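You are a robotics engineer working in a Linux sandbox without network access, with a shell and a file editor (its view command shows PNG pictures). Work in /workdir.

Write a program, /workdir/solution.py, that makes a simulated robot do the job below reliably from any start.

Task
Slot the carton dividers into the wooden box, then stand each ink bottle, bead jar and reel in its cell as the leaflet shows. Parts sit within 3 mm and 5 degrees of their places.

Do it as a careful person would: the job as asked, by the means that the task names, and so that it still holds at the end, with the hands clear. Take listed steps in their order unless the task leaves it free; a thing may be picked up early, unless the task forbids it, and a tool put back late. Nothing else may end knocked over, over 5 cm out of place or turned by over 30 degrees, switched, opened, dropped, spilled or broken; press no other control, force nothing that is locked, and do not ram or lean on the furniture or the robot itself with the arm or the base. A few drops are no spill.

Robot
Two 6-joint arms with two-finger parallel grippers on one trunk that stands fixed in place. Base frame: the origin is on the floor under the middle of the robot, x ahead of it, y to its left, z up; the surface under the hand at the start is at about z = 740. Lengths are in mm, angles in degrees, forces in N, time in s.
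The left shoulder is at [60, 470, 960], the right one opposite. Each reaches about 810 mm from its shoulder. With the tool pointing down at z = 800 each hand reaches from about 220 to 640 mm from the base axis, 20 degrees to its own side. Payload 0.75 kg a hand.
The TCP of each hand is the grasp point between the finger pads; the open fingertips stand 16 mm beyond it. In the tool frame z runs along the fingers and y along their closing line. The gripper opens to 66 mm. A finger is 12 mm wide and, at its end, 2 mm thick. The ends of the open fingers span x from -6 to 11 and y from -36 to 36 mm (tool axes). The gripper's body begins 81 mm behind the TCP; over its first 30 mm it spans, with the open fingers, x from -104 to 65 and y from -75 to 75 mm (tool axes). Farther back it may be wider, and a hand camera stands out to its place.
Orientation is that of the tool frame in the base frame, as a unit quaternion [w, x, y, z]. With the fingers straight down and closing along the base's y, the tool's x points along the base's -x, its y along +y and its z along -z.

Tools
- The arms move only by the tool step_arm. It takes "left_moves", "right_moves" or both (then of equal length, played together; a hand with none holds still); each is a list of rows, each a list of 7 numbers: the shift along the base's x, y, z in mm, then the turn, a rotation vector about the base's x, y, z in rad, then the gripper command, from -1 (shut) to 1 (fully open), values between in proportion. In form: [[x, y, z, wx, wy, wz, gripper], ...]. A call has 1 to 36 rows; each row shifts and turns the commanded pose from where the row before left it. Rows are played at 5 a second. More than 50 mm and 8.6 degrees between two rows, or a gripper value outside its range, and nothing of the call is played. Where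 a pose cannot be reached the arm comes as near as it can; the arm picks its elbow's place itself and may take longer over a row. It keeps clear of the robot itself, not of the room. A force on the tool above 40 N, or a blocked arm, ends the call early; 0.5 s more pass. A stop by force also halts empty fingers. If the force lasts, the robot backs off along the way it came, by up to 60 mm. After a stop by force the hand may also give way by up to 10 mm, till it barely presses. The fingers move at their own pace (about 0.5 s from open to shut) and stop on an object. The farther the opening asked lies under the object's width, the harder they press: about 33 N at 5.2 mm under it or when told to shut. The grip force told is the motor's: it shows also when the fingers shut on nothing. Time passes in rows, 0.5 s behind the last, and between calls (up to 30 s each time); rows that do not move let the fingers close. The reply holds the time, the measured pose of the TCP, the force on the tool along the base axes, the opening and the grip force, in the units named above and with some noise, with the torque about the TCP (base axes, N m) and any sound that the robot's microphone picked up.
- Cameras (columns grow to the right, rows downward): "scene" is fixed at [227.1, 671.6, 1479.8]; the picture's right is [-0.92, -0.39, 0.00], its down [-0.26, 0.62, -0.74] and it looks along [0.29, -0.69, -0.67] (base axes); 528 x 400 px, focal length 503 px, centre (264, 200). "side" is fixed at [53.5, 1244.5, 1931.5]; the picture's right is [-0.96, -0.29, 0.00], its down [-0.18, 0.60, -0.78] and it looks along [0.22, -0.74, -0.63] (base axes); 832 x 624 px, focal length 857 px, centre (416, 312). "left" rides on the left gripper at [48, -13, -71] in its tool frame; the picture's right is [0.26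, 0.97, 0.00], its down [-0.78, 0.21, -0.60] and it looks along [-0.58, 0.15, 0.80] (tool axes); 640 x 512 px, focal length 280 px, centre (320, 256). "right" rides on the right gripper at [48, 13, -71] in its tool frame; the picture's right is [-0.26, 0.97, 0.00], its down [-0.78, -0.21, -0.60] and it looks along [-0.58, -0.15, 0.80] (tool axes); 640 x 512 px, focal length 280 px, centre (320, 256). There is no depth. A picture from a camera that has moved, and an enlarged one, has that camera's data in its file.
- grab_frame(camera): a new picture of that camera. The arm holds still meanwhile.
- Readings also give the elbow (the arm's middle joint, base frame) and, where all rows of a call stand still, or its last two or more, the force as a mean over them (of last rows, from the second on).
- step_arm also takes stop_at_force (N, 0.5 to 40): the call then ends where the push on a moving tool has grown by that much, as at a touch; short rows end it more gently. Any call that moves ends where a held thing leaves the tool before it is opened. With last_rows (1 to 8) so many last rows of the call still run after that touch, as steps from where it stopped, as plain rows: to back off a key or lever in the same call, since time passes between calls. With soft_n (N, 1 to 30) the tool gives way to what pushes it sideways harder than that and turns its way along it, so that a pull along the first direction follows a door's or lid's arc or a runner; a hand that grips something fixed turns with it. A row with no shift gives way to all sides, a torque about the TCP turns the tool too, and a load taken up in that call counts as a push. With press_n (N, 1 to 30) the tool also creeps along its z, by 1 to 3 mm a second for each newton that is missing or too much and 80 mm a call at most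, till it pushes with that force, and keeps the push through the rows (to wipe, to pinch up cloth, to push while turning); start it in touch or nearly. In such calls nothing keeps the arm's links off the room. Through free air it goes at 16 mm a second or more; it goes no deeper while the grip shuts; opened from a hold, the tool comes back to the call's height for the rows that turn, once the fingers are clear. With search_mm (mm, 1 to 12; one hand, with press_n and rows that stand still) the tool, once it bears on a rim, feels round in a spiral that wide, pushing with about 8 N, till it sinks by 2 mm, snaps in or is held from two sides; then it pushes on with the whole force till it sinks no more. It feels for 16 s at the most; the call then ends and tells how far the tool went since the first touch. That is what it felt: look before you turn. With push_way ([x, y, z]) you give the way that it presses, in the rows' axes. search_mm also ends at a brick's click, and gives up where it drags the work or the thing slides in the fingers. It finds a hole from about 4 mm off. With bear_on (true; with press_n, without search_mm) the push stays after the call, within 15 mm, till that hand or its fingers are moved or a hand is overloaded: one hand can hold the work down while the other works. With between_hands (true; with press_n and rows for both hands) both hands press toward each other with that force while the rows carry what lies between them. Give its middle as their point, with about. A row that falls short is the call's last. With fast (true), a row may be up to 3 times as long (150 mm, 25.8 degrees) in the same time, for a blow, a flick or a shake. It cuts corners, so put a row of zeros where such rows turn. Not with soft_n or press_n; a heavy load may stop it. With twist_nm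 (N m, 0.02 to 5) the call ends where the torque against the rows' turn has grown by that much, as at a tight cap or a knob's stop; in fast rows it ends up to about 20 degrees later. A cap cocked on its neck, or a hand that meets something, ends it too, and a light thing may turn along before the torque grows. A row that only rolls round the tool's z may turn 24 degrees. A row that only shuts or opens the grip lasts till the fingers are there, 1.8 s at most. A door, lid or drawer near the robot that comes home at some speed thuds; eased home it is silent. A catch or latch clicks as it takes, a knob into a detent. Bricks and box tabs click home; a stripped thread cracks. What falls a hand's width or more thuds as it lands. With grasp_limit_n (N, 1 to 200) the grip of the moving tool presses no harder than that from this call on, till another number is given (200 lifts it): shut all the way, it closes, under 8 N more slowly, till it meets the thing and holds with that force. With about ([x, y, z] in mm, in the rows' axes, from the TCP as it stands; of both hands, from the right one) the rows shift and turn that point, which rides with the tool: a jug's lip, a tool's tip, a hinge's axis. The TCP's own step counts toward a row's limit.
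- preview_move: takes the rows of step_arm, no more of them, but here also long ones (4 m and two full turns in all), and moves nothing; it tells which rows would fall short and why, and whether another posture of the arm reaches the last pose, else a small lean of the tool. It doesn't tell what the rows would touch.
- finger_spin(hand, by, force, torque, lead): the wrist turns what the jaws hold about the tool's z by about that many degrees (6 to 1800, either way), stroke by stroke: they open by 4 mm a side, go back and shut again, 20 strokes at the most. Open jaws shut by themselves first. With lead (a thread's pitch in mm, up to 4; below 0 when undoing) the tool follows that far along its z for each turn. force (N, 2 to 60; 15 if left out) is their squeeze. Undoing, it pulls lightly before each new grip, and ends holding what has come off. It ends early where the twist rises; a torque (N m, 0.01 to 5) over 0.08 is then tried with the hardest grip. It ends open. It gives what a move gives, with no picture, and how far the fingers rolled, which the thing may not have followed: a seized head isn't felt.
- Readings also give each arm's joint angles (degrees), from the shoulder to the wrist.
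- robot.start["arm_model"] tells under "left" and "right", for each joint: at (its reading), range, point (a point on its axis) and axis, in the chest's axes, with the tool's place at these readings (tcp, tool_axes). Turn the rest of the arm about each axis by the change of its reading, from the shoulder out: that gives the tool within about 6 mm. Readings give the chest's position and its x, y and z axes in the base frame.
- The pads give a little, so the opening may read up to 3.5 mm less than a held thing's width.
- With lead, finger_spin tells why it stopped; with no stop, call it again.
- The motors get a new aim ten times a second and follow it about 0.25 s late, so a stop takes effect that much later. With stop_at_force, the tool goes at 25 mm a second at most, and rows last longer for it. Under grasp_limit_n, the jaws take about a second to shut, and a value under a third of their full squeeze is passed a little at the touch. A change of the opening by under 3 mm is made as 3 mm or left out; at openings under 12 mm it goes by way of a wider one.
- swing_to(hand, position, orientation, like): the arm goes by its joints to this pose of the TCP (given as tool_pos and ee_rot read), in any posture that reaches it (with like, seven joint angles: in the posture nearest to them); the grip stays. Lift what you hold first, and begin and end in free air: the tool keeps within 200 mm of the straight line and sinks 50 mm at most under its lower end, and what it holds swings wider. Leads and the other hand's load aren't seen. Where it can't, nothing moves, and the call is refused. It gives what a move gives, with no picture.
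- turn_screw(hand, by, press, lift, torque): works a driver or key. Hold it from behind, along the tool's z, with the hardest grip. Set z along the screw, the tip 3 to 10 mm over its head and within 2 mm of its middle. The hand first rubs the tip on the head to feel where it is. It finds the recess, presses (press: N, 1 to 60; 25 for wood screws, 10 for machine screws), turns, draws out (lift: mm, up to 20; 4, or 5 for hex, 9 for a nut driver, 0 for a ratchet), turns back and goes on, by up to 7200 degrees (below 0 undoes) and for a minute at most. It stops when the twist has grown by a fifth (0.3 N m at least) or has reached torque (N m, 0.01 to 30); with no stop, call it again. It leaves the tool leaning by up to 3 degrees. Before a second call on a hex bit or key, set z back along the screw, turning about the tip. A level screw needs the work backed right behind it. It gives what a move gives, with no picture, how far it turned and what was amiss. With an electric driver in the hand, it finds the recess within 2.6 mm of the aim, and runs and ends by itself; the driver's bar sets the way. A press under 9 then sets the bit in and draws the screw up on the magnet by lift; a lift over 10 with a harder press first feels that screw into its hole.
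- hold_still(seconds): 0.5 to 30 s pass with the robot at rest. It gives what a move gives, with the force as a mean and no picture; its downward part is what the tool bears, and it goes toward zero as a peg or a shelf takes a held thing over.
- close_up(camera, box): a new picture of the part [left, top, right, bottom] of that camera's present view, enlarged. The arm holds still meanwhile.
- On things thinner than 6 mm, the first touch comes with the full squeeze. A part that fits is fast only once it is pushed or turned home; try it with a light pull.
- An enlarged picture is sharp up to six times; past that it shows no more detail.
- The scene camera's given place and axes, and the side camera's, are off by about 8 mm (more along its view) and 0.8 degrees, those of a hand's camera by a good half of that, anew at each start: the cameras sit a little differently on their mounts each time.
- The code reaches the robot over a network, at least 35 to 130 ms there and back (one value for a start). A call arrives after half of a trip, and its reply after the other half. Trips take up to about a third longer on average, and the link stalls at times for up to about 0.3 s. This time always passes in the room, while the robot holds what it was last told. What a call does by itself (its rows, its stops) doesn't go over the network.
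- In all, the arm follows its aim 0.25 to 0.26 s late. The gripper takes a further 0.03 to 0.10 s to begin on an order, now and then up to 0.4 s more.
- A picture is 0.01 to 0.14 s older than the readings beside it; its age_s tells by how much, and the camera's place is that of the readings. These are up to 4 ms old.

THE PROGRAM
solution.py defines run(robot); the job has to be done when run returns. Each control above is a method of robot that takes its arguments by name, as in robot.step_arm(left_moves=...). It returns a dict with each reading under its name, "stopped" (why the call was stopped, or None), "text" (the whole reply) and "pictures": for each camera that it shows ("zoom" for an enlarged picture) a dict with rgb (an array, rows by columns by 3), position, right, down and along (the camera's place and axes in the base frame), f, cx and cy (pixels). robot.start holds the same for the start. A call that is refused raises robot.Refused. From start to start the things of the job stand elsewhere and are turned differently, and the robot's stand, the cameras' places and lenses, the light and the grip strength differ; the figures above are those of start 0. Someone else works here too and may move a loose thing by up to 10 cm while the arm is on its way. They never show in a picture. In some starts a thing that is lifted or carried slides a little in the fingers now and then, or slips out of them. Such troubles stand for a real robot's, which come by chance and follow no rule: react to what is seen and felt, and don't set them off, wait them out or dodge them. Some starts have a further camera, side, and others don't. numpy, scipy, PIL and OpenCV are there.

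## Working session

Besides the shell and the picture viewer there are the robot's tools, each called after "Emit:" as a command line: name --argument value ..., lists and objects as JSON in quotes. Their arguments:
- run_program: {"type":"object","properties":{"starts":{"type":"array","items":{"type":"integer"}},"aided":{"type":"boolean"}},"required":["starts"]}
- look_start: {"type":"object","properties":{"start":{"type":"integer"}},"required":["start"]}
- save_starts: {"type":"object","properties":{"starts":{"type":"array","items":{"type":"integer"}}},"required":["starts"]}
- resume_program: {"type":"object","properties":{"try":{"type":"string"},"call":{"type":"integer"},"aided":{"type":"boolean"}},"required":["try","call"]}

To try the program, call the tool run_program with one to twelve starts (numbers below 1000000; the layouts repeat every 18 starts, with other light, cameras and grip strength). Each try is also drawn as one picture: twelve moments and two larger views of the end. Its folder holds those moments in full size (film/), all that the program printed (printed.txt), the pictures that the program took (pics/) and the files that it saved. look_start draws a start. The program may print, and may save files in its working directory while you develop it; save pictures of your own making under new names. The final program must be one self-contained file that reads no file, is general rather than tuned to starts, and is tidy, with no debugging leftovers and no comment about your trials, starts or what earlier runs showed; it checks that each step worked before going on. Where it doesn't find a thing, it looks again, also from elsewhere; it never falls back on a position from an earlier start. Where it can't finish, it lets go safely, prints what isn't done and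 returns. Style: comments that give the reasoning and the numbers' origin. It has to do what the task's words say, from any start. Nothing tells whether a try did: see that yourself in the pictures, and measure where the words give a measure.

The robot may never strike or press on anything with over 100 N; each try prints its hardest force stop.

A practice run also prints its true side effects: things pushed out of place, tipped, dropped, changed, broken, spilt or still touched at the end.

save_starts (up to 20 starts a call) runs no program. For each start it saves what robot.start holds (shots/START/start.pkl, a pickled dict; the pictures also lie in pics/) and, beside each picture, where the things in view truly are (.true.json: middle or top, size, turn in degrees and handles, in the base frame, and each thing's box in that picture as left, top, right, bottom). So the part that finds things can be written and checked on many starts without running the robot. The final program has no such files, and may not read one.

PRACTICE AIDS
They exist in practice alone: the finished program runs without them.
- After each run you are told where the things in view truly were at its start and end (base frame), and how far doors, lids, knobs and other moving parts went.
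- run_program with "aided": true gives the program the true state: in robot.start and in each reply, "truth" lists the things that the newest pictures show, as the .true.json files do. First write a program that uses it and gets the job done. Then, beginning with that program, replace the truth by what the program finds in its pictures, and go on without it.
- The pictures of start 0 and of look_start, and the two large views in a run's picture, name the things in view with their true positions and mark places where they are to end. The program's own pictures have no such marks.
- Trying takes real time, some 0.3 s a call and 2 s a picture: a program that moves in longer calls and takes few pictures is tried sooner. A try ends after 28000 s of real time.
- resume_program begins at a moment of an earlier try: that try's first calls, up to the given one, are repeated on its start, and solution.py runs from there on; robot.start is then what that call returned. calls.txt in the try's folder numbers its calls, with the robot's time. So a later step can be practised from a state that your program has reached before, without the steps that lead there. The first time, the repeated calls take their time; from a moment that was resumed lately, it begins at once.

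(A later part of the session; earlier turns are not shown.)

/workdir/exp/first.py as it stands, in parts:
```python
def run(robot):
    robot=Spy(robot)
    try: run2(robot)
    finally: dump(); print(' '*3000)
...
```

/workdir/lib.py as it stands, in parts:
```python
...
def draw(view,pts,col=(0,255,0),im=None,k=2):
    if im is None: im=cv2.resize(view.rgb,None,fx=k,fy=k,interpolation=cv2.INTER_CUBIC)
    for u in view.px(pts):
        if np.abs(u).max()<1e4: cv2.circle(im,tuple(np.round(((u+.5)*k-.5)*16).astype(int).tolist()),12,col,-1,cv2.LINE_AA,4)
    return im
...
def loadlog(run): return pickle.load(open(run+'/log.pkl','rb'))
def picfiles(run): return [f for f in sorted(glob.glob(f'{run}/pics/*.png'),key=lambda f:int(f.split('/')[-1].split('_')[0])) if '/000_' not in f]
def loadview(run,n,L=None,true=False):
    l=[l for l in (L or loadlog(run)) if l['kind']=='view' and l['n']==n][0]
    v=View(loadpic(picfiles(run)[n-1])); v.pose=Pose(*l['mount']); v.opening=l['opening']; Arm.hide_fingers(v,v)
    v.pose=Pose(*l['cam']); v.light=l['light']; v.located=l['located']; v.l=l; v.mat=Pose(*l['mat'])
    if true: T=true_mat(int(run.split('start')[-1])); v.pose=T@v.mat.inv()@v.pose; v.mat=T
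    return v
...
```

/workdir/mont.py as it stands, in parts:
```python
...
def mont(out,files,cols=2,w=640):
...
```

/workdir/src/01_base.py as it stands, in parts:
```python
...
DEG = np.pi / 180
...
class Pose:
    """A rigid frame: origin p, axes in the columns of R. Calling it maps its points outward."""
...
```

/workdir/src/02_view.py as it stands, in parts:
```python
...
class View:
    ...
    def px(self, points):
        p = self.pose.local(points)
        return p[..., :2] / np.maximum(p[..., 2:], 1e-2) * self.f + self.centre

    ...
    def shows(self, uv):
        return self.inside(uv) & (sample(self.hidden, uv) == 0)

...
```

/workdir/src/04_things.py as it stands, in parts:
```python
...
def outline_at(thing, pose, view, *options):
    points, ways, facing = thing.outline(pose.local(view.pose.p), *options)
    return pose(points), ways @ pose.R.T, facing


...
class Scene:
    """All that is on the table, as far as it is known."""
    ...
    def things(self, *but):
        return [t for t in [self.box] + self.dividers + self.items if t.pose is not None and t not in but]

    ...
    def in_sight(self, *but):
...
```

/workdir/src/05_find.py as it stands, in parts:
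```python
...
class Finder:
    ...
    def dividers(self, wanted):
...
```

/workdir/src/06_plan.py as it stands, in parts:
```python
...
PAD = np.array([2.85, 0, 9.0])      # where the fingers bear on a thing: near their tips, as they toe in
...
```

```bash
cd /workdir && cat src/08_job.py; cat lib.py; cat ed.py build.py; cat runs/009_start0/printed.txt | cut -c1-220 | grep -v '^ *$'
```

```text
# ---------------------------------------------------------------- the job

ITEM_PLAY = np.array([2.5, 0.7, 2.5, 0.03, 0.08, 0.03])        # how a thing may sit otherwise in the fingers
CARD_PLAY = np.array([2.0, 0.4, 2.0, 0.01, 0.04, 0.01])


class Job(Hands):

    def survey(self):
        """Each hand measures its camera's place, then tours its side, which also teaches it its errors."""
        scene, views = self.scene, []
        for arm in self.arms:
            side = np.array([1, -arm.sign, 1])
            self.travel(arm, viewpoints(scene, arm, scene.mat([-80, 260, 20] * side), 300)[0])
            for opening in (24, 34, 16):
                pictures = [arm.picture()]
                arm.set_grip(opening)
                pictures.append(arm.picture())
                arm.set_grip(OPEN)
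                if arm.measure_mount(pictures):
                    break
            views.append(self.look(arm))
            for x, y, turn in ((70, 300, -20), (-190, 300, 0), (-200, 150, -60), (-200, 30, -10), (0, 90, -10)):
                views.append(self.look_at(arm, scene.mat([x, y, 20] * side), 290, 10, turn))
            self.park(arm)
        finder = Finder(scene, [view for view in views if view and view.located])
        finder.box()
        finder.dividers(scene.dividers)
        scene.racks = [Rack(divider.pose) for divider in scene.dividers if divider.pose]
        finder.items(scene.items)

    def watch(self, arm, divider):
        """Bring the other hand where it sees the divider's side: the hand that holds it sees it only edge on."""
        watcher = self.other(arm)
        toward, normal = divider.centre - watcher.chain.shoulder, divider.pose.R[:, 1]
        normal = normal * np.sign(normal @ toward)
        turn = wrap(np.arctan2(normal[1], normal[0]) - np.arctan2(toward[1], toward[0])) / DEG * watcher.sign
        for distance in (240, 290, 350):
            view = self.look_at(watcher, divider.centre, distance, 50, 0.8 * turn, beside=True)
            if view:
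                return view
        raise Failed("there is no room to watch the divider")

    def slot_in(self, divider, hop):
        """The grooves leave only 1 mm lengthwise. So one end goes in first and is drawn up against its wall."""
        arm, watcher, home = hop.arm, self.other(hop.arm), hop.end
        corner = np.array([-divider.half, 0, 0])

        def tool(inward, over_rim, far_end_higher):
            R = home.R @ rot_y(-far_end_higher / (2 * divider.half))
            return Pose(home(corner + [inward, 0, CARD_HEIGHT + over_rim]) - R @ corner, R) @ arm.hold.inv()

        def measure(view=None):
            self.look(arm)
            seen = self.measure_hold(arm, [self.zoom(watcher, view or self.look(watcher), divider)], CARD_PLAY)
            ends = home.local(divider.pose([corner, -corner])) - [corner, -corner]
            say("  ends", ends, arm.force)  #DEV
            return ends
        self.travel(arm, tool(1.5, 12, 12))
        self.move(arm, tool(1.5, 12, 12))
        measure(self.watch(arm, divider))
        self.move(arm, tool(1.5, 4, 12), 4)
        arm.settle(tool(1.5, 4, 12), limits(0.7, 2, 0.8, 0.35), arm.hold.p)
        measure()
        self.check(arm, arm.through([tool(1.5, -5, 12)], 3))
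        measure()
        self.check(arm, arm.through([tool(-2, -5, 12), tool(-2, -6, 6), tool(-2, -7, 0)], 2))
        measure()
        self.check(arm, arm.through([tool(0, -9, 0), tool(0, -20.5, 0)], 3))
        measure()
        self.let_go(arm)
        self.rise(arm)
        divider.pose = home
        self.zoom(watcher, self.look(watcher), divider)

    def set_down(self, item, hop):
        arm = hop.arm
        planned = hop.end @ hop.grasp.tool

        def tool(height):
            """The planned pose, corrected for how the item sits in the fingers."""
            R = rot(turn_between(planned.R @ arm.hold.R[:, 2], hop.end.R[:, 2])) @ planned.R
            return Pose(hop.end.p + Z * height - R @ arm.hold.p, R)
        self.measure_hold(arm, [self.look(arm)], ITEM_PLAY)
        self.travel(arm, tool(0))
        for height in (32, 5):
            self.move(arm, tool(height), 10)
            self.measure_hold(arm, [self.look(arm)], ITEM_PLAY)
            arm.settle(tool(height), limits(1.8 if height > 5 else 0.8, 3, 1.2), arm.hold.p, 5)
        self.check(arm, arm.through([tool(-0.7)], 2))
        say("  down", arm.miss(tool(0), arm.hold.p) * [1, 1, 1, 57.3, 57.3, 57.3], arm.force)  #DEV
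        self.let_go(arm)
        item.pose = hop.end
        self.refit(item, self.look(arm))
        self.rise(arm)
        self.refit(item, self.look(arm))
        say("  placed", item.pose.p - hop.end.p)  #DEV


import sys,glob; sys.path.insert(0,'/workdir')
from dev import *
for _f in sorted(glob.glob('/workdir/src/[0-9]*.py')): exec(compile(open(_f).read(),_f,'exec'))
OFF={0:0,1:50,2:100,3:0,4:0,5:-50,6:0,7:0,8:0,9:0,10:100,11:-50,12:0,13:100,14:50,15:0,16:-100,17:0}
def true_mat(s): return Pose([544.7,-15.25+OFF[s%18],749.])
def draw(view,pts,col=(0,255,0),im=None,k=2):
    if im is None: im=cv2.resize(view.rgb,None,fx=k,fy=k,interpolation=cv2.INTER_CUBIC)
    for u in view.px(pts):
        if np.abs(u).max()<1e4: cv2.circle(im,tuple(np.round(((u+.5)*k-.5)*16).astype(int).tolist()),12,col,-1,cv2.LINE_AA,4)
    return im
def vrect(v,*a): return rect(v.rgb,v.pose.p,v.pose.R,v.f,*(v.centre+.5),*a)
def loadlog(run): return pickle.load(open(run+'/log.pkl','rb'))
def picfiles(run): return [f for f in sorted(glob.glob(f'{run}/pics/*.png'),key=lambda f:int(f.split('/')[-1].split('_')[0])) if '/000_' not in f]
def loadview(run,n,L=None,true=False):
    l=[l for l in (L or loadlog(run)) if l['kind']=='view' and l['n']==n][0]
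    v=View(loadpic(picfiles(run)[n-1])); v.pose=Pose(*l['mount']); v.opening=l['opening']; Arm.hide_fingers(v,v)
    v.pose=Pose(*l['cam']); v.light=l['light']; v.located=l['located']; v.l=l; v.mat=Pose(*l['mat'])
    if true: T=true_mat(int(run.split('start')[-1])); v.pose=T@v.mat.inv()@v.pose; v.mat=T
    return v
def last(s): return sorted(glob.glob(f'runs/*_start{s}'))[-1]
def truth0(s):
    T={}
    for f in glob.glob(f'shots/{s%18}/pics/*.true.json')+glob.glob(f'shots/{s%18}/*.true.json'):
        j=json.load(open(f)); j=j if isinstance(j,list) else j['things']
        for t in j:
            if 'divider' not in t['name']: T[t['name'].split()[0]]=t
    B={17:(323,-245,766),1:(345,-257,766),2:(398.7,-204.4,775),3:(377,-373,766),11:(337.5,-307.4,766),13:(348,-185,756),14:(352,-298,756),16:(285,-391,766),4:(440,-237,775),6:(461,-353,775)}
    if s%18 in B: c=B[s%18]; T['black']=dict(centre=np.array(c,float),tilt=90*(c[2]==756),yaw=90)
    return T
def allviews(run,true=True,zoom=False):
    L=loadlog(run); return [loadview(run,l['n'],L,true) for l in L if l['kind']=='view' and (zoom or not l.get('zoom'))]
def true_scene(s):
    S=Scene(true_mat(s)); T=truth0(s)
    for it in S.items:
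        if it.colour in T:
            t=T[it.colour]; R=np.eye(3) if t['tilt']<30 else rot_z(t['yaw']*DEG+np.pi/2)@rot_y(np.pi/2)
            if R[2,2]<.5 and R[:,2]@((t['centre']-S.mat.p)*[1,1,0])<0: R=rot_z(np.pi)@R
            it.pose=Pose(t['centre']-R@it.middle,R)
    return S
SURV=[17,19,20,21,22,24,29,31,32,34]
class FakeRobot:
    def __init__(s,n): s.start=pickle.load(open(f'shots/{n%18}/start.pkl','rb'))
def full_scene(s):
    S=true_scene(s); S.box.pose=Pose([525,-15+OFF[s%18],749])
    for d,x in zip(S.dividers,(565,605,445,485,525)): d.pose=Pose([x,245+OFF[s%18],749],rot_z(-np.pi/2)); S.racks.append(Rack(d.pose))
    R=FakeRobot(s); return S,[Arm(R,h) for h in('left','right')]
def hopstr(h):
    if h is None: return 'NONE'
    t=h.grasp.tool; return '%s%d%s h%d>%s(%.1f)'%(h.arm.hand[0].upper(),round(np.arccos(-t.R[2,2])/DEG),'f' if t.R[1,1]<0 else '',t(PAD)[2],'' if h.last else '%d,%d%s'%(*h.end.p[:2],'' if h.end.R[2,2]>.5 else 'L'),h.cost)
def sub(f,*pairs):
    import glob
    p=glob.glob(f'/workdir/src/{f}*')[0] if f[0].isdigit() else f; t=open(p).read()
    for a,b in zip(pairs[::2],pairs[1::2]):
        if isinstance(a,tuple): i=t.index(a[0]); j=t.index(a[1],i+1) if a[1] else len(t); t=t[:i]+b+t[j:]
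        else:
            assert t.count(a)==1,(t.count(a),a); t=t.replace(a,b)
    open(p,'w').write(t)
import sys,glob
final='--final' in sys.argv; extra=[a for a in sys.argv[1:] if a!='--final']
F=sorted(glob.glob('/workdir/src/[0-9]*.py')); F=[F[1],F[0]]+F[2:]+extra
t=''.join(open(f).read() for f in F)
if final: t=''.join(l for l in t.splitlines(True) if not l.rstrip().endswith('#DEV')).rstrip()+'\n'
compile(t,'s','exec'); open('/workdir/solution.py','w').write(t); print(len(t.splitlines()),'lines')
41/35 p16 missing []
41/35 p16 long divider L35 x-64 h17>(3.9)
74/37 p17   refit long divider True [-0.08 0.04 -0.01] 0.8799999952316284 139
78/40 p18   refit long divider True [0.07 -0.03 -0.05] 0.8299999833106995 168
82/44 p18   at grasp [-0.2 0.56 0.29 -0.08 0.14 -0.05]
83/45 p18   shut 2.0 1.1 32.6
92/52 p21   hold long divider 0.25 [0.17 -0.01 -1.43] [0.17 1.18 -0.01] opening 1.1
92/52 p21   ends [[-2.1 1.02 32.54] [-2.45 1.71 43.89]] [2.0 -1.5 3.1]
95/58 p24   hold long divider 0.23000000417232513 [0.4 0.05 -1.94] [-0.04 0.6 -0.06] opening 1.1
95/58 p24   ends [[2.7 0.75 27.69] [2.19 0.18 41.43]] [3.6 -2.6 -0.1]
97/62 p27   hold long divider 0.3100000023841858 [2.14 0.08 1.89] [-0.57 6.21 -0.22] opening 1.1
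97/62 p27   ends [[1.93 0.38 18.86] [1.5 0.31 31.45]] [-1.3 0.8 3.0]
99/66 p30   hold long divider 0.3400000035762787 [3.05 -0.11 2.62] [0.1 -0.05 0.04] opening 1.1
99/66 p30   ends [[0.43 2.72 20.66] [0.42 2.86 22.03]] [-10.0 6.1 3.3]
102/70 p33   hold long divider 0.3499999940395355 [3.58 -0.09 3.52] [0.17 0.03 -0.01] opening 1.1
102/70 p33   ends [[1.84 4.28 20.17] [1.82 4.45 23.0]] [-12.2 10.9 16.4]
106/74 p35 long divider L25f x-63 h17>(1.8)
113/76 p36   refit long divider True [-0.1 0.25 0.02] 0.8700000047683716 109
118/79 p37   refit long divider True [0.01 0.13 0.04] 0.949999988079071 78
119/80 p37   at grasp [0.01 0.24 -1.39 -0.22 0.05 0.29]
120/81 p37   shut 2.0 1.1 32.5
128/88 p40   hold long divider 0.8899999856948853 [1.58 -0.08 -0.93] [-0.1 -0.06 0.15] opening 1.1
128/88 p40   ends [[1.62 1.13 35.65] [1.25 2.13 47.25]] [1.0 -1.7 1.0]
131/94 p43   hold long divider 0.8700000047683716 [-0.12 -0.12 -0.03] [0.11 0.12 0.11] opening 1.1
131/94 p43   ends [[1.93 0.8 27.77] [1.5 0.51 40.25]] [0.0 -1.0 -0.6]
133/98 p46   hold long divider 0.8899999856948853 [-0.26 0.04 -0.03] [-0.01 0.15 0.1] opening 1.1
133/98 p46   ends [[2.51 1.3 18.99] [2.01 0.49 32.46]] [-1.0 -0.7 2.9]
135/102 p49   hold long divider 0.8700000047683716 [0.06 -0.1 0.02] [0.12 -0.06 -0.01] opening 1.1
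135/102 p49   ends [[-1.2 0.33 16.39] [-1.2 -0.27 16.78]] [-6.4 5.3 1.2]
137/106 p52   hold long divider 0.8199999928474426 [-0.07 0.02 0.15] [0.09 0.31 0.08] opening 1.1
137/106 p52   ends [[-1.22 -0.54 0.08] [-1.22 -1.09 0.48]] [-5.1 3.0 2.6]
141/110 p54 short divider L30 x0 h17>(1.2)
148/112 p55   refit short divider True [-0.03 0.05 0.0] 0.9300000071525574 79
152/115 p56   refit short divider True [0.04 -0.02 0.0] 0.8899999856948853 101
153/116 p56   at grasp [-0.23 0.13 -0.65 0.08 -0.03 0.23]
155/117 p56   shut 2.0 1.1 33.2
171/125 p59   hold short divider 0.800000011920929 [0.81 0.55 0.13] [0.43 0.09 0.32] opening 1.1
171/125 p59   ends [[2.3 3.38 31.98] [1.89 2.85 42.63]] [-2.2 3.3 2.6]
179/137 p62   hold short divider 0.8500000238418579 [-0.0 -0.12 -0.14] [-0.04 -0.07 -0.13] opening 1.1
179/137 p62   ends [[0.85 0.53 28.27] [0.4 0.23 39.47]] [-1.8 2.9 -1.5]
180/141 p65   hold short divider 0.8799999952316284 [-0.12 0.1 0.38] [-0.11 0.16 0.2] opening 1.1
180/141 p65   ends [[1.2 0.25 18.88] [0.75 -0.12 30.07]] [-0.9 1.6 4.2]
183/145 p68   hold short divider 0.8899999856948853 [0.14 -0.08 -0.32] [-0.6 -0.43 0.01] opening 1.1
183/145 p68   ends [[2.41 -1.88 24.37] [2.37 -0.3 27.55]] [-7.3 8.6 6.3]
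186/149 p71   hold short divider 0.47999998927116394 [0.05 -0.15 -0.33] [0.12 -1.72 -0.16] opening 1.1
186/149 p71   ends [[8.57 -2.92 19.76] [8.3 -2.01 28.21]] [-10.8 11.3 15.2]
189/153 p73 blue bottle R24f x0 h50>(0.1)
196/155 p74   refit blue bottle True [0.09 0.02 0.0] 0.800000011920929 57
199/158 p75   refit blue bottle True [-0.06 0.14 0.06] 0.7300000190734863 57
201/160 p75   at grasp [-0.51 0.66 1.25 0.08 -0.2 0.01]
203/161 p75   shut 20.6 19.6 32.9
205/163 p76   hold blue bottle 0.6299999952316284 [-1.23 0.09 -0.71] [0.69 -0.41 0.31] opening 19.6
221/168 p77   hold blue bottle 0.550000011920929 [-1.1 0.34 0.93] [1.13 1.85 0.45] opening 19.6
224/172 p78   hold blue bottle 0.6299999952316284 [-0.18 -0.01 0.38] [0.07 0.04 0.03] opening 19.6
226/174 p78   down [0.29 0.78 0.55 0.11 -0.05 -0.06] [-2.4 -2.5 3.0]
228/176 p79   refit blue bottle True [-1.35 -1.28 0.05] 0.6700000166893005 52
230/178 p80   refit blue bottle True [-0.51 -0.15 -0.02] 0.8299999833106995 54
230/178 p80   placed [-1.85 -1.43 0.03]
230/178 p80 purple jar R32f x0 h36>(0.7)
232/180 p81   refit purple jar True [-0.33 0.89 -0.04] 0.6200000047683716 32
236/183 p82   refit purple jar True [-0.12 0.01 -0.03] 0.5699999928474426 29
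236/184 p82   at grasp [0.26 0.08 -0.5 0.03 -0.31 0.12]
238/185 p82   shut 34.0 32.2 33.3
240/187 p83   hold purple jar 0.6800000071525574 [-2.24 -0.23 0.05] [-0.18 1.18 -0.12] opening 32.2
244/190 p84   hold purple jar 0.6800000071525574 [-0.09 0.02 0.01] [-0.03 -0.82 -0.02] opening 32.2
247/193 p85   hold purple jar 0.6700000166893005 [0.03 0.02 -0.31] [0.01 -1.33 0.0] opening 32.2
252/199 p85   down [-1.27 -0.47 -1.62 -0.39 -0.01 0.02] [0.6 0.5 2.3]
254/201 p86   refit purple jar True [2.04 -0.09 0.15] 0.8999999761581421 29
256/203 p87   refit purple jar True [0.0 -0.01 -0.01] 0.8399999737739563 32
256/203 p87   placed [2.04 -0.1 0.14]
256/203 p87 white reel R32f x0 h41>(0.3)
258/205 p88   refit white reel True [-0.23 -0.06 0.0] 1.0 31
262/208 p89   refit white reel True [0.01 -0.01 -0.06] 1.0 32
264/211 p89   at grasp [0.08 -0.58 1.13 0.08 -0.11 0.17]
266/212 p89   shut 32.0 28.5 32.8
268/214 p90   hold white reel 0.6700000166893005 [-0.35 -0.1 -0.11] [-0.02 -0.64 -0.01] opening 28.5
281/218 p91   hold white reel 0.6700000166893005 [-0.19 -0.04 -0.1] [-0.06 -1.82 -0.04] opening 28.5
283/221 p92   hold white reel 0.6700000166893005 [0.12 0.09 -0.26] [0.14 0.09 0.09] opening 28.5
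286/224 p92   down [0.63 0.04 -0.58 -0.08 -0.12 -0.15] [0.2 1.3 5.3]
288/226 p93   refit white reel True [-0.13 1.58 -0.05] 1.0 27
290/228 p94   refit white reel True [0.1 0.04 0.05] 1.0 32
290/228 p94   placed [-0.04 1.61 -0.01]
```

```bash
cd /workdir && cat runs/009_start36/printed.txt | cut -c1-200 | grep -v '^ *$' | sed 's/\(0\.[0-9][0-9]\)[0-9]\{8,\}/\1/g'; cat mont.py; ./py - <<'E'
from lib import *
F=picfiles('runs/009_start0'); print([F[i-1].split('/')[-1] for i in (19,20,21,24,27,30,33,35)])
import subprocess
subprocess.run(['python3','mont.py','3','600']+[F[i-1] for i in (19,20,21,27,30,33)])
E
```

```text
43/34 p16 missing []
43/34 p16 long divider L35 x-64 h17>(3.9)
76/36 p17   refit long divider True [-0.13 -0.0 0.01] 0.91 142
80/39 p18   refit long divider True [-0.02 -0.07 0.01] 0.88 66
81/40 p18   at grasp [-0.12 -0.16 -1.64 -0.03 0.08 0.36]
83/41 p18   shut 2.0 1.2 33.2
93/48 p21   hold long divider 0.87 [-0.58 0.28 0.43] [-0.19 -0.07 -0.03] opening 1.2
93/48 p21   ends [[-0.16 0.65 30.49] [-0.49 1.53 41.38]] [2.1 -0.7 0.8]
101/60 p24   hold long divider 0.83 [0.34 -0.09 -0.43] [-0.03 -0.01 0.14] opening 1.2
101/60 p24   ends [[4.14 3.4 31.57] [3.5 2.82 46.76]] [3.7 -2.1 -0.1]
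104/64 p27   hold long divider 0.89 [0.43 -0.2 0.21] [0.23 -0.1 0.06] opening 1.2
104/64 p27   ends [[0.93 -0.02 15.03] [0.55 -0.21 26.86]] [-1.4 0.3 2.2]
106/68 p30   hold long divider 0.87 [-0.32 0.06 -0.64] [-0.14 0.06 -0.01] opening 1.2
106/68 p30   ends [[-1.19 -0.38 16.7] [-1.19 0.29 17.19]] [-9.8 4.2 0.8]
109/72 p33   hold long divider 0.87 [0.04 -0.01 0.05] [-0.09 -0.04 0.09] opening 1.2
109/72 p33   ends [[0.11 0.36 3.37] [0.11 0.74 3.5]] [-9.0 5.2 2.6]
112/76 p35 long divider L25f x-63 h17>(1.8)
120/78 p36   refit long divider True [-0.05 0.14 0.01] 0.89 109
125/81 p37   refit long divider True [0.03 -0.01 0.02] 0.93 79
126/82 p37   at grasp [0.25 0.64 -1.58 -0.04 0.04 0.53]
128/83 p37   shut 2.0 1.2 33.3
135/90 p40   hold long divider 0.88 [0.9 -0.15 -0.04] [0.06 0.18 0.12] opening 1.2
135/90 p40   ends [[1.22 0.94 33.67] [0.84 2.36 45.33]] [1.5 -0.3 2.0]
141/99 p43   hold long divider 0.88 [0.36 -0.05 -0.35] [0.09 0.01 0.06] opening 1.2
141/99 p43   ends [[2.09 0.18 27.16] [1.54 0.06 41.28]] [-6.2 4.1 0.2]
143/103 p46   hold long divider 0.88 [-0.42 0.03 0.33] [0.03 0.09 0.08] opening 1.2
143/103 p46   ends [[1.31 1.33 19.21] [0.8 2.01 32.85]] [-5.1 3.0 1.5]
145/107 p49   hold long divider 0.88 [0.02 0.09 0.22] [0.01 -0.28 0.16] opening 1.2
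145/107 p49   ends [[-1.64 -0.23 16.18] [-1.64 -0.2 16.76]] [-7.3 5.2 1.6]
148/111 p52   hold long divider 0.87 [0.07 0.03 -0.13] [-0.06 0.23 -0.01] opening 1.2
148/111 p52   ends [[-0.6 0.2 1.56] [-0.6 0.68 2.31]] [-0.3 0.0 1.2]
151/115 p54 short divider L30 x0 h17>(1.2)
159/117 p55   refit short divider True [0.01 0.04 -0.0] 0.95 78
164/120 p56   refit short divider True [0.0 -0.11 0.02] 0.87 102
164/121 p56   at grasp [0.35 -0.08 0.17 0.25 0.01 0.14]
166/122 p56   shut 2.0 1.2 32.9
182/130 p59   hold short divider 0.82 [0.69 0.51 -0.05] [0.18 -0.17 0.23] opening 1.2
182/130 p59   ends [[1.54 1.68 32.69] [0.98 -0.13 44.98]] [0.9 -1.7 2.1]
187/138 p62   hold short divider 0.83 [-0.21 -0.26 -0.03] [-0.05 0.1 -0.12] opening 1.2
187/138 p62   ends [[2.09 -1.06 27.03] [1.65 -0.69 38.1]] [-2.0 1.0 0.7]
189/142 p65   hold short divider 0.87 [0.25 -0.01 0.04] [0.0 0.05 -0.05] opening 1.2
189/142 p65   ends [[1.42 0.92 17.01] [0.95 0.4 28.3]] [0.5 -0.9 1.9]
192/146 p68   hold short divider 0.88 [-0.08 0.18 -0.07] [0.02 -0.03 0.1] opening 1.2
192/146 p68   ends [[-0.64 1.46 15.87] [-0.65 1.81 16.64]] [-7.0 8.8 1.2]
194/150 p71   hold short divider 0.73 [0.02 0.03 0.04] [-0.35 -0.1 0.3] opening 1.2
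194/150 p71   ends [[0.25 1.28 0.36] [0.25 0.94 0.55]] [-6.6 9.3 3.2]
198/154 p73 blue bottle R24f x0 h50>(0.1)
205/156 p74   refit blue bottle True [0.22 -0.01 -0.04] 0.81 51
209/159 p75   refit blue bottle True [-0.1 0.13 -0.0] 0.74 57
210/160 p75   at grasp [0.62 0.4 0.49 -0.18 -0.17 -0.13]
211/161 p75   shut 20.6 19.6 32.8
213/163 p76   hold blue bottle 0.67 [-0.52 -0.36 0.39] [-0.02 -3.0 -0.03] opening 19.6
230/168 p77   hold blue bottle 0.55 [-0.29 -0.57 -0.45] [-0.69 1.74 -0.37] opening 19.6
233/172 p78   hold blue bottle 0.57 [-1.69 -1.16 1.67] [-0.31 0.72 -0.14] opening 19.6
235/174 p78   down [1.01 0.5 1.02 0.17 -0.06 0.12] [-6.8 -5.9 1.1]
237/176 p79   refit blue bottle True [-0.64 0.71 0.06] 0.43 42
239/178 p80   refit blue bottle True [-0.81 0.67 0.02] 0.64 51
239/178 p80   placed [-0.81 0.67 0.02]
239/178 p80 purple jar R32f x0 h36>(0.8)
241/180 p81   refit purple jar True [-0.09 -0.2 -0.0] 0.93 32
244/183 p82   refit purple jar True [-0.12 0.06 0.16] 0.93 29
246/184 p82   at grasp [0.72 -0.56 -0.97 -0.2 0.04 -0.24]
247/185 p82   shut 34.0 32.4 32.9
249/187 p83   hold purple jar 0.68 [-0.28 -0.22 -0.23] [0.17 0.36 0.09] opening 32.4
254/190 p84   hold purple jar 0.68 [-0.17 -0.06 0.16] [0.67 -0.42 0.41] opening 32.4
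256/193 p85   hold purple jar 0.63 [0.09 0.04 -0.62] [0.98 -1.59 0.63] opening 32.4
259/195 p85   down [-0.7 -0.15 -1.19 -0.49 0.06 -0.05] [0.9 0.9 1.7]
261/197 p86   refit purple jar True [2.11 -1.59 0.04] 0.93 28
263/199 p87   refit purple jar True [0.12 -0.06 -0.04] 0.77 32
263/199 p87   placed [2.22 -1.65 -0.0]
263/199 p87 white reel R32f x0 h41>(0.3)
275/202 p88   refit white reel True [-0.27 -1.68 -0.01] 0.18 32
Traceback (most recent call last):
  File "solution.py", line 1646, in run
    try: run2(robot)
         ~~~~^^^^^^^
  File "solution.py", line 1653, in run2
    say(t.name,hopstr(h)); J.take(t,h); (J.slot_in if isinstance(t,Divider) else J.set_down)(t,h)
                           ~~~~~~^^^^^
  File "solution.py", line 1530, in take
    raise Failed(f"the {thing.name} is no longer where it was")
<run_path>.Failed: the white reel is no longer where it was
import sys
from PIL import Image, ImageDraw
def mont(out,files,cols=2,w=640):
    ims=[Image.open(f).convert('RGB') if isinstance(f,str) else Image.fromarray(f) for f in files]
    h=int(w*0.8)
    W=Image.new('RGB',(w*cols,h*((len(ims)+cols-1)//cols)))
    for i,im in enumerate(ims):
        s=min(w/im.width,h/im.height); im=im.resize((int(im.width*s),int(im.height*s)),Image.LANCZOS)
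        if isinstance(files[i],str): ImageDraw.Draw(im).text((3,3),'/'.join(files[i].split('/')[-3::2]),fill=(255,255,0))
        W.paste(im,(i%cols*w,i//cols*h))
    W.save(out)
if __name__=='__main__':
    mont('/workdir/pics/m.png',sys.argv[3:],int(sys.argv[1]),int(sys.argv[2]))
['060_right.png', '061_left.png', '062_zoom.png', '068_zoom.png', '073_zoom.png', '077_zoom.png', '081_zoom.png', '086_zoom.png']
```

View /workdir/pics/m.png

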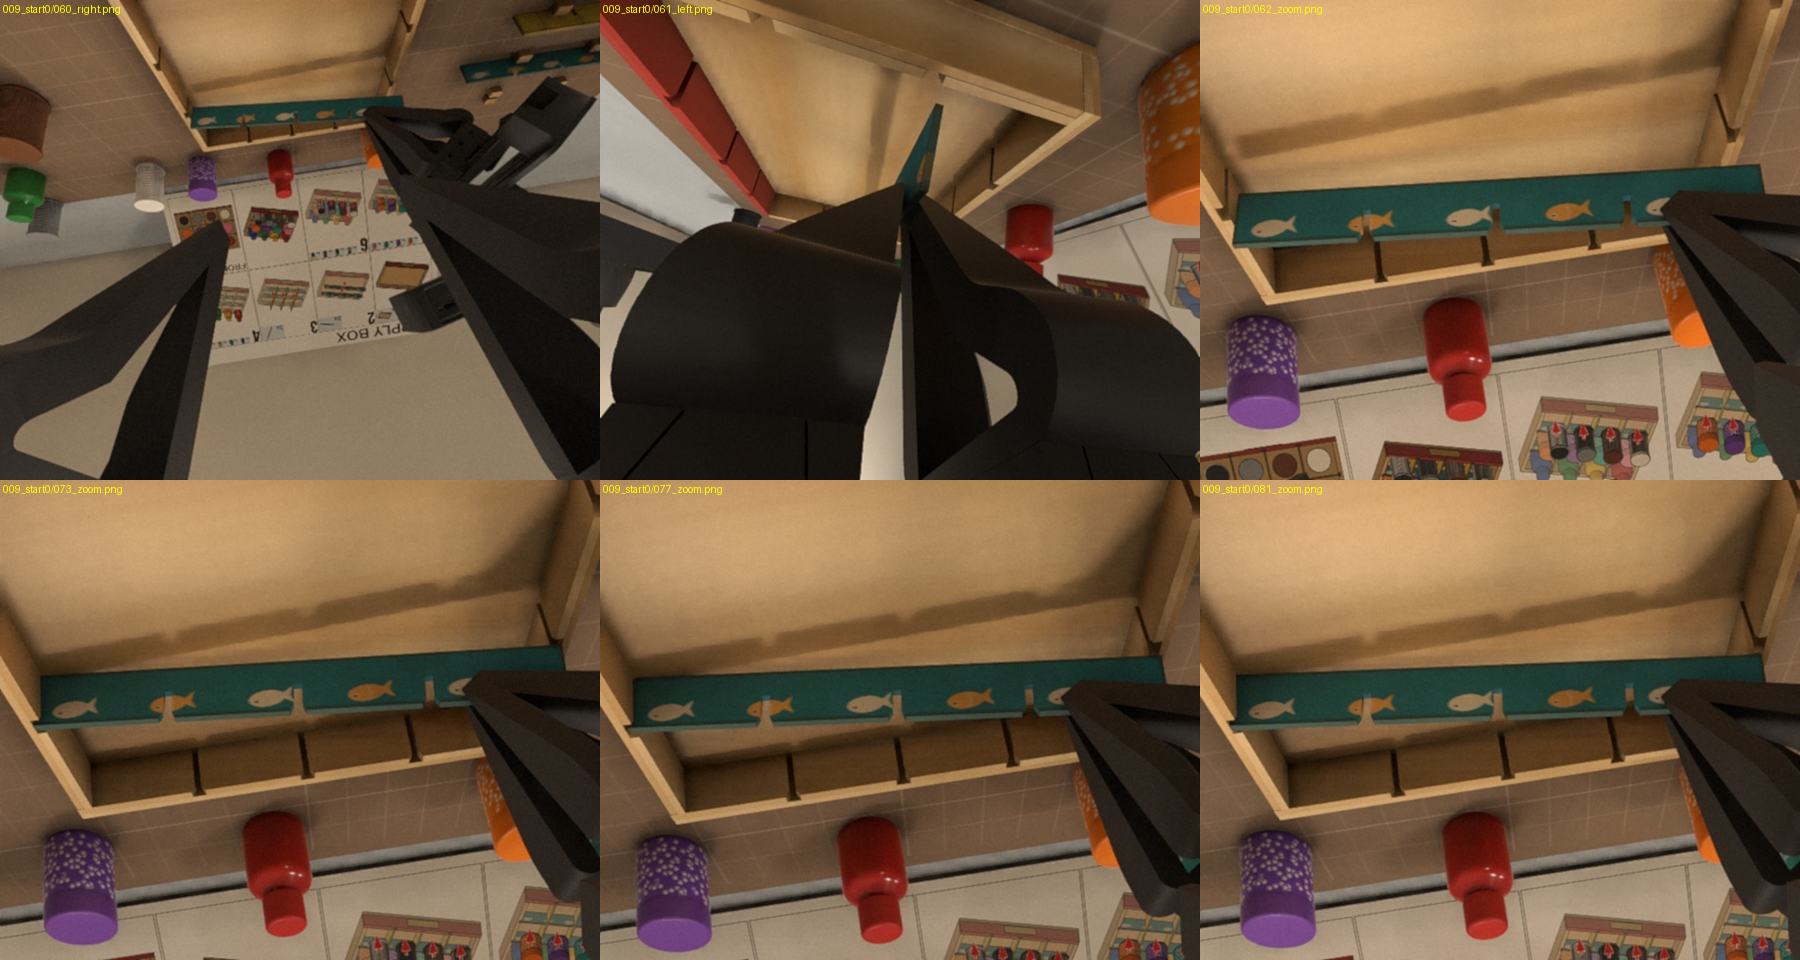

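```bash
cd /workdir && ./py - <<'E'
from lib import *
from mont import mont
run='runs/009_start0'; L=loadlog(run); ims=[]
for n in (18,20,21,24):
    v=loadview(run,n,L); S=Scene(v.mat)
    for t,p in zip([S.box]+S.dividers+S.items,v.l['things']): t.pose=p and Pose(*p)
    im=None
    for t in (S.box,S.dividers[0]):
        p,w,f=outline_at(t,t.pose,v); im=draw(v,p[f],im=im)
    ims.append(im); print(n,v.l.get('by'),v.l.get('moved'))
mont('pics/m.png',ims,2,900)
for l in L:
    if l['kind']=='play' and 78<l['t']<104: print(round(l['t'],1),l['hand'],l['rows'],l['p'].round(1),l['opening'],l['force'],l['text'])
E
```

```text
18 grid [ 0.25  0.23  0.28 -0.    0.    0.  ]
20 grid [ 0.45  1.14 -0.94  0.    0.    0.  ]
21 None None
24 None None
78.2 left 8 [584.  311.7 777.5] 16.3 [-9.2  0.9  2.4] None
79.0 left 1 [586.8 311.8 777.2] 16.3 [ 1.  -0.5  1.8] None
79.8 left 1 [583.6 312.5 772.4] 16.3 [-4.7  0.4  2.2] None
80.7 left 1 [584.3 312.8 772.9] 16.3 [ 7.9 -0.6 -4.3] None
81.5 left 1 [585.4 311.7 774.7] 16.3 [ 8.  -1.4 -3.8] None
82.9 left 4 [585.7 311.2 775.4] 1.1 [ 3.1 -0.7 -0.3] None
84.8 left 7 [586.9 310.6 855.7] 1.1 [-0.7 -0.5 -3. ] None
87.0 left 8 [524.7  48.1 863.4] 1.1 [-9.5  5.1  0.5] None
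88.8 left 6 [528.3  53.9 815. ] 1.1 [ 2.  -1.5  3.1] None
91.8 right 12 [429.  -21.  938.4] 65.9 [-3.9 -7.5 -0.3] None
93.5 left 2 [528.   53.1 807. ] 1.1 [-9.5  6.8  1.2] None
94.4 left 1 [526.9  51.6 808. ] 1.1 [ 0.9 -1.4  0.3] None
95.1 left 1 [528.1  51.2 808.2] 1.1 [ 3.6 -2.6 -0.1] None
97.0 left 4 [528.   51.4 800.2] 1.1 [-1.3  0.8  3. ] None
99.2 left 6 [530.3  51.  800.9] 1.1 [-10.    6.1   3.3] None
101.6 left 7 [531.9  50.2 799.9] 1.1 [-12.2  10.9  16.4] None
```

View /workdir/pics/m.png

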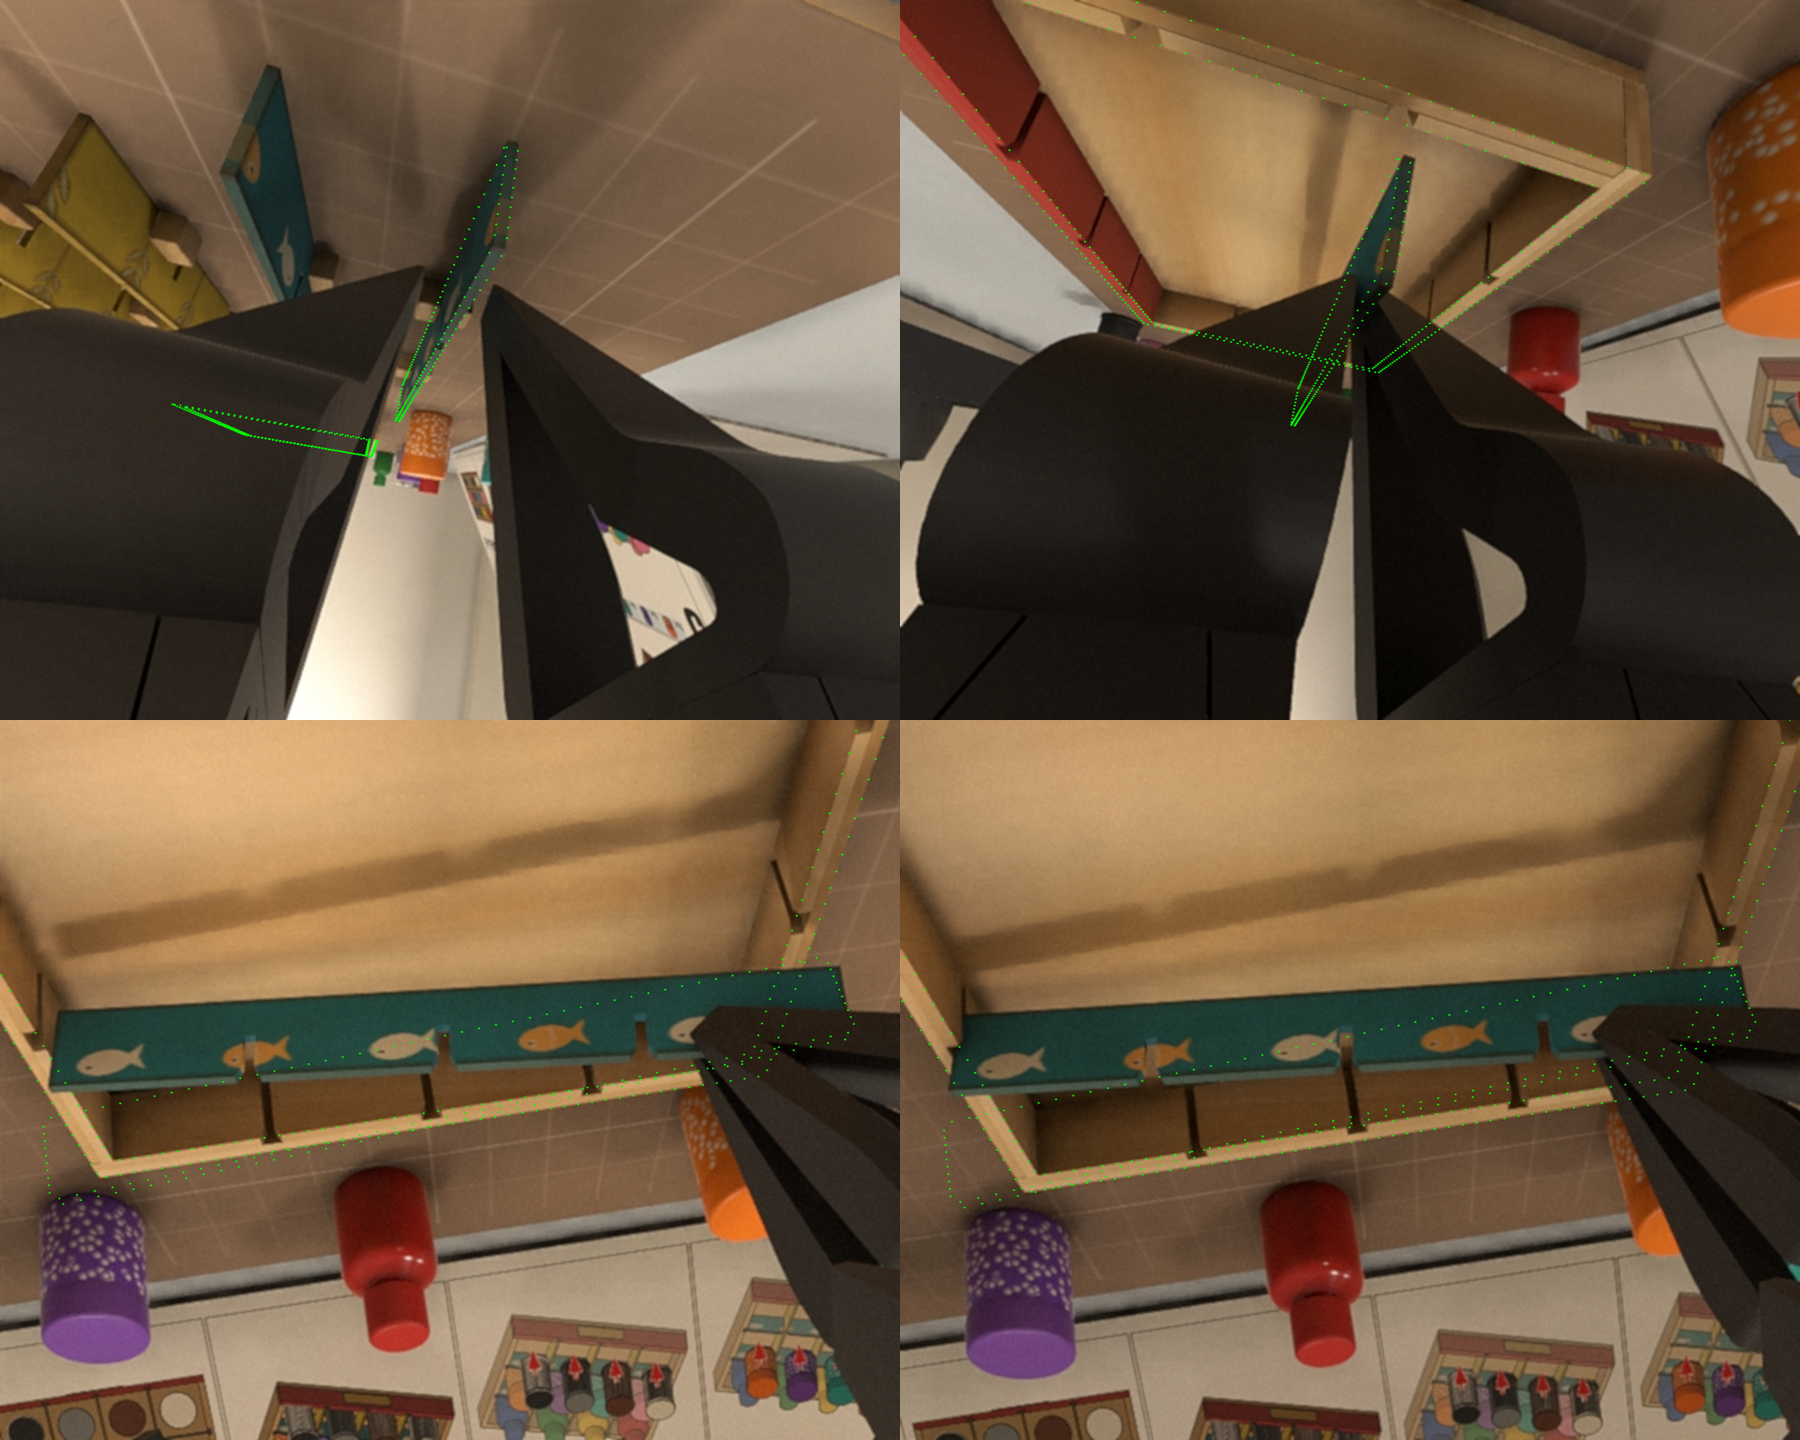

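```bash
cd /workdir && cat >> lib.py <<'E'
def scene_of(v):
    S=Scene(v.mat)
    for t,p in zip([S.box]+S.dividers+S.items,v.l['things']): t.pose=p and Pose(*p)
    return S
def overlay(run,ns,cols=2,w=900,names=None,crop=None):
    from mont import mont
    L=loadlog(run); ims=[]
    for n in ns:
        v=loadview(run,n,L); S=scene_of(v); im=None
        for t in S.things():
            if names is None or any(k in t.name for k in names):
                p,_,f=outline_at(t,t.pose,v); f=f&S.in_sight(t)(v,p)&v.shows(v.px(p)); im=draw(v,p[f],im=im,k=3)
        if im is None: im=draw(v,np.zeros((0,3)),k=3)
        if crop: im=np.ascontiguousarray(im[crop[1]*3:crop[3]*3,crop[0]*3:crop[2]*3])
        cv2.putText(im,'%d %s %s'%(n,v.l['hand'],v.l.get('by')),(5,40),0,1.3,(255,255,0),2); ims.append(im)
    mont('pics/m.png',ims,cols,w)
E
./py - <<'E'
from lib import *
run='runs/009_start36'; L=loadlog(run)
overlay(run,[85,86,78,79],2,800,crop=(150,70,500,350))
for l in L:
    if 254<l['t']<264 and l['kind']!='settle':
        P=Pose(l['p'],l['R']); print(l['kind'],round(l['t'],1),l.get('rows'),P(PAD).round(1),l['opening'],l['force'],l.get('by'),np.round(l.get('moved',0),2),(l['q']/DEG).round(2))
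E
```

```text
play 254.7 1 [519.5 -22.3 823.2] 32.4 [2.4 4.2 0.1] None 0 [  52.19   49.77   61.83  -33.59   46.58 -121.93]
play 256.1 4 [519.7 -24.5 793.9] 32.4 [-3.4 -4.3  1.4] None 0 [  52.19   52.45   62.71  -35.79   43.86 -118.79]
view 256.1 None [519.6 -24.6 793.7] 32.4 [-3.4 -4.3  1.4] grid [-0.06 -0.18 -0.15  0.    0.   -0.  ] [  52.19   52.45   62.71  -35.79   43.86 -118.79]
play 257.4 1 [520.7 -22.2 797.7] 32.4 [-2.6 -4.2  0. ] None 0 [  52.65   52.46   62.4   -37.57   44.11 -117.89]
play 258.8 4 [520.4 -22.2 791.8] 32.4 [0.9 0.9 1.7] None 0 [  52.77   52.82   63.2   -38.96   42.87 -116.32]
play 260.7 4 [520.  -23.4 790.9] 39.8 [ 4.8  6.  -1.5] None 0 [  52.79   52.73   63.62  -39.38   42.71 -115.91]
view 260.7 None [520.1 -23.2 790.7] 39.8 [ 4.8  6.  -1.5] grid [ 0.    0.21 -0.2  -0.   -0.    0.  ] [  52.79   52.73   63.62  -39.38   42.71 -115.91]
play 262.6 5 [520.7 -21.9 841.6] 39.8 [-0.6  0.1 -3.9] None 0 [  52.78   47.92   62.58  -36.36   47.08 -120.38]
view 262.6 None [520.7 -22.  841.8] 39.8 [-0.6  0.1 -3.9] grid [ 0.1  -0.01  0.18 -0.    0.   -0.  ] [  52.78   47.92   62.58  -36.36   47.08 -120.38]
```

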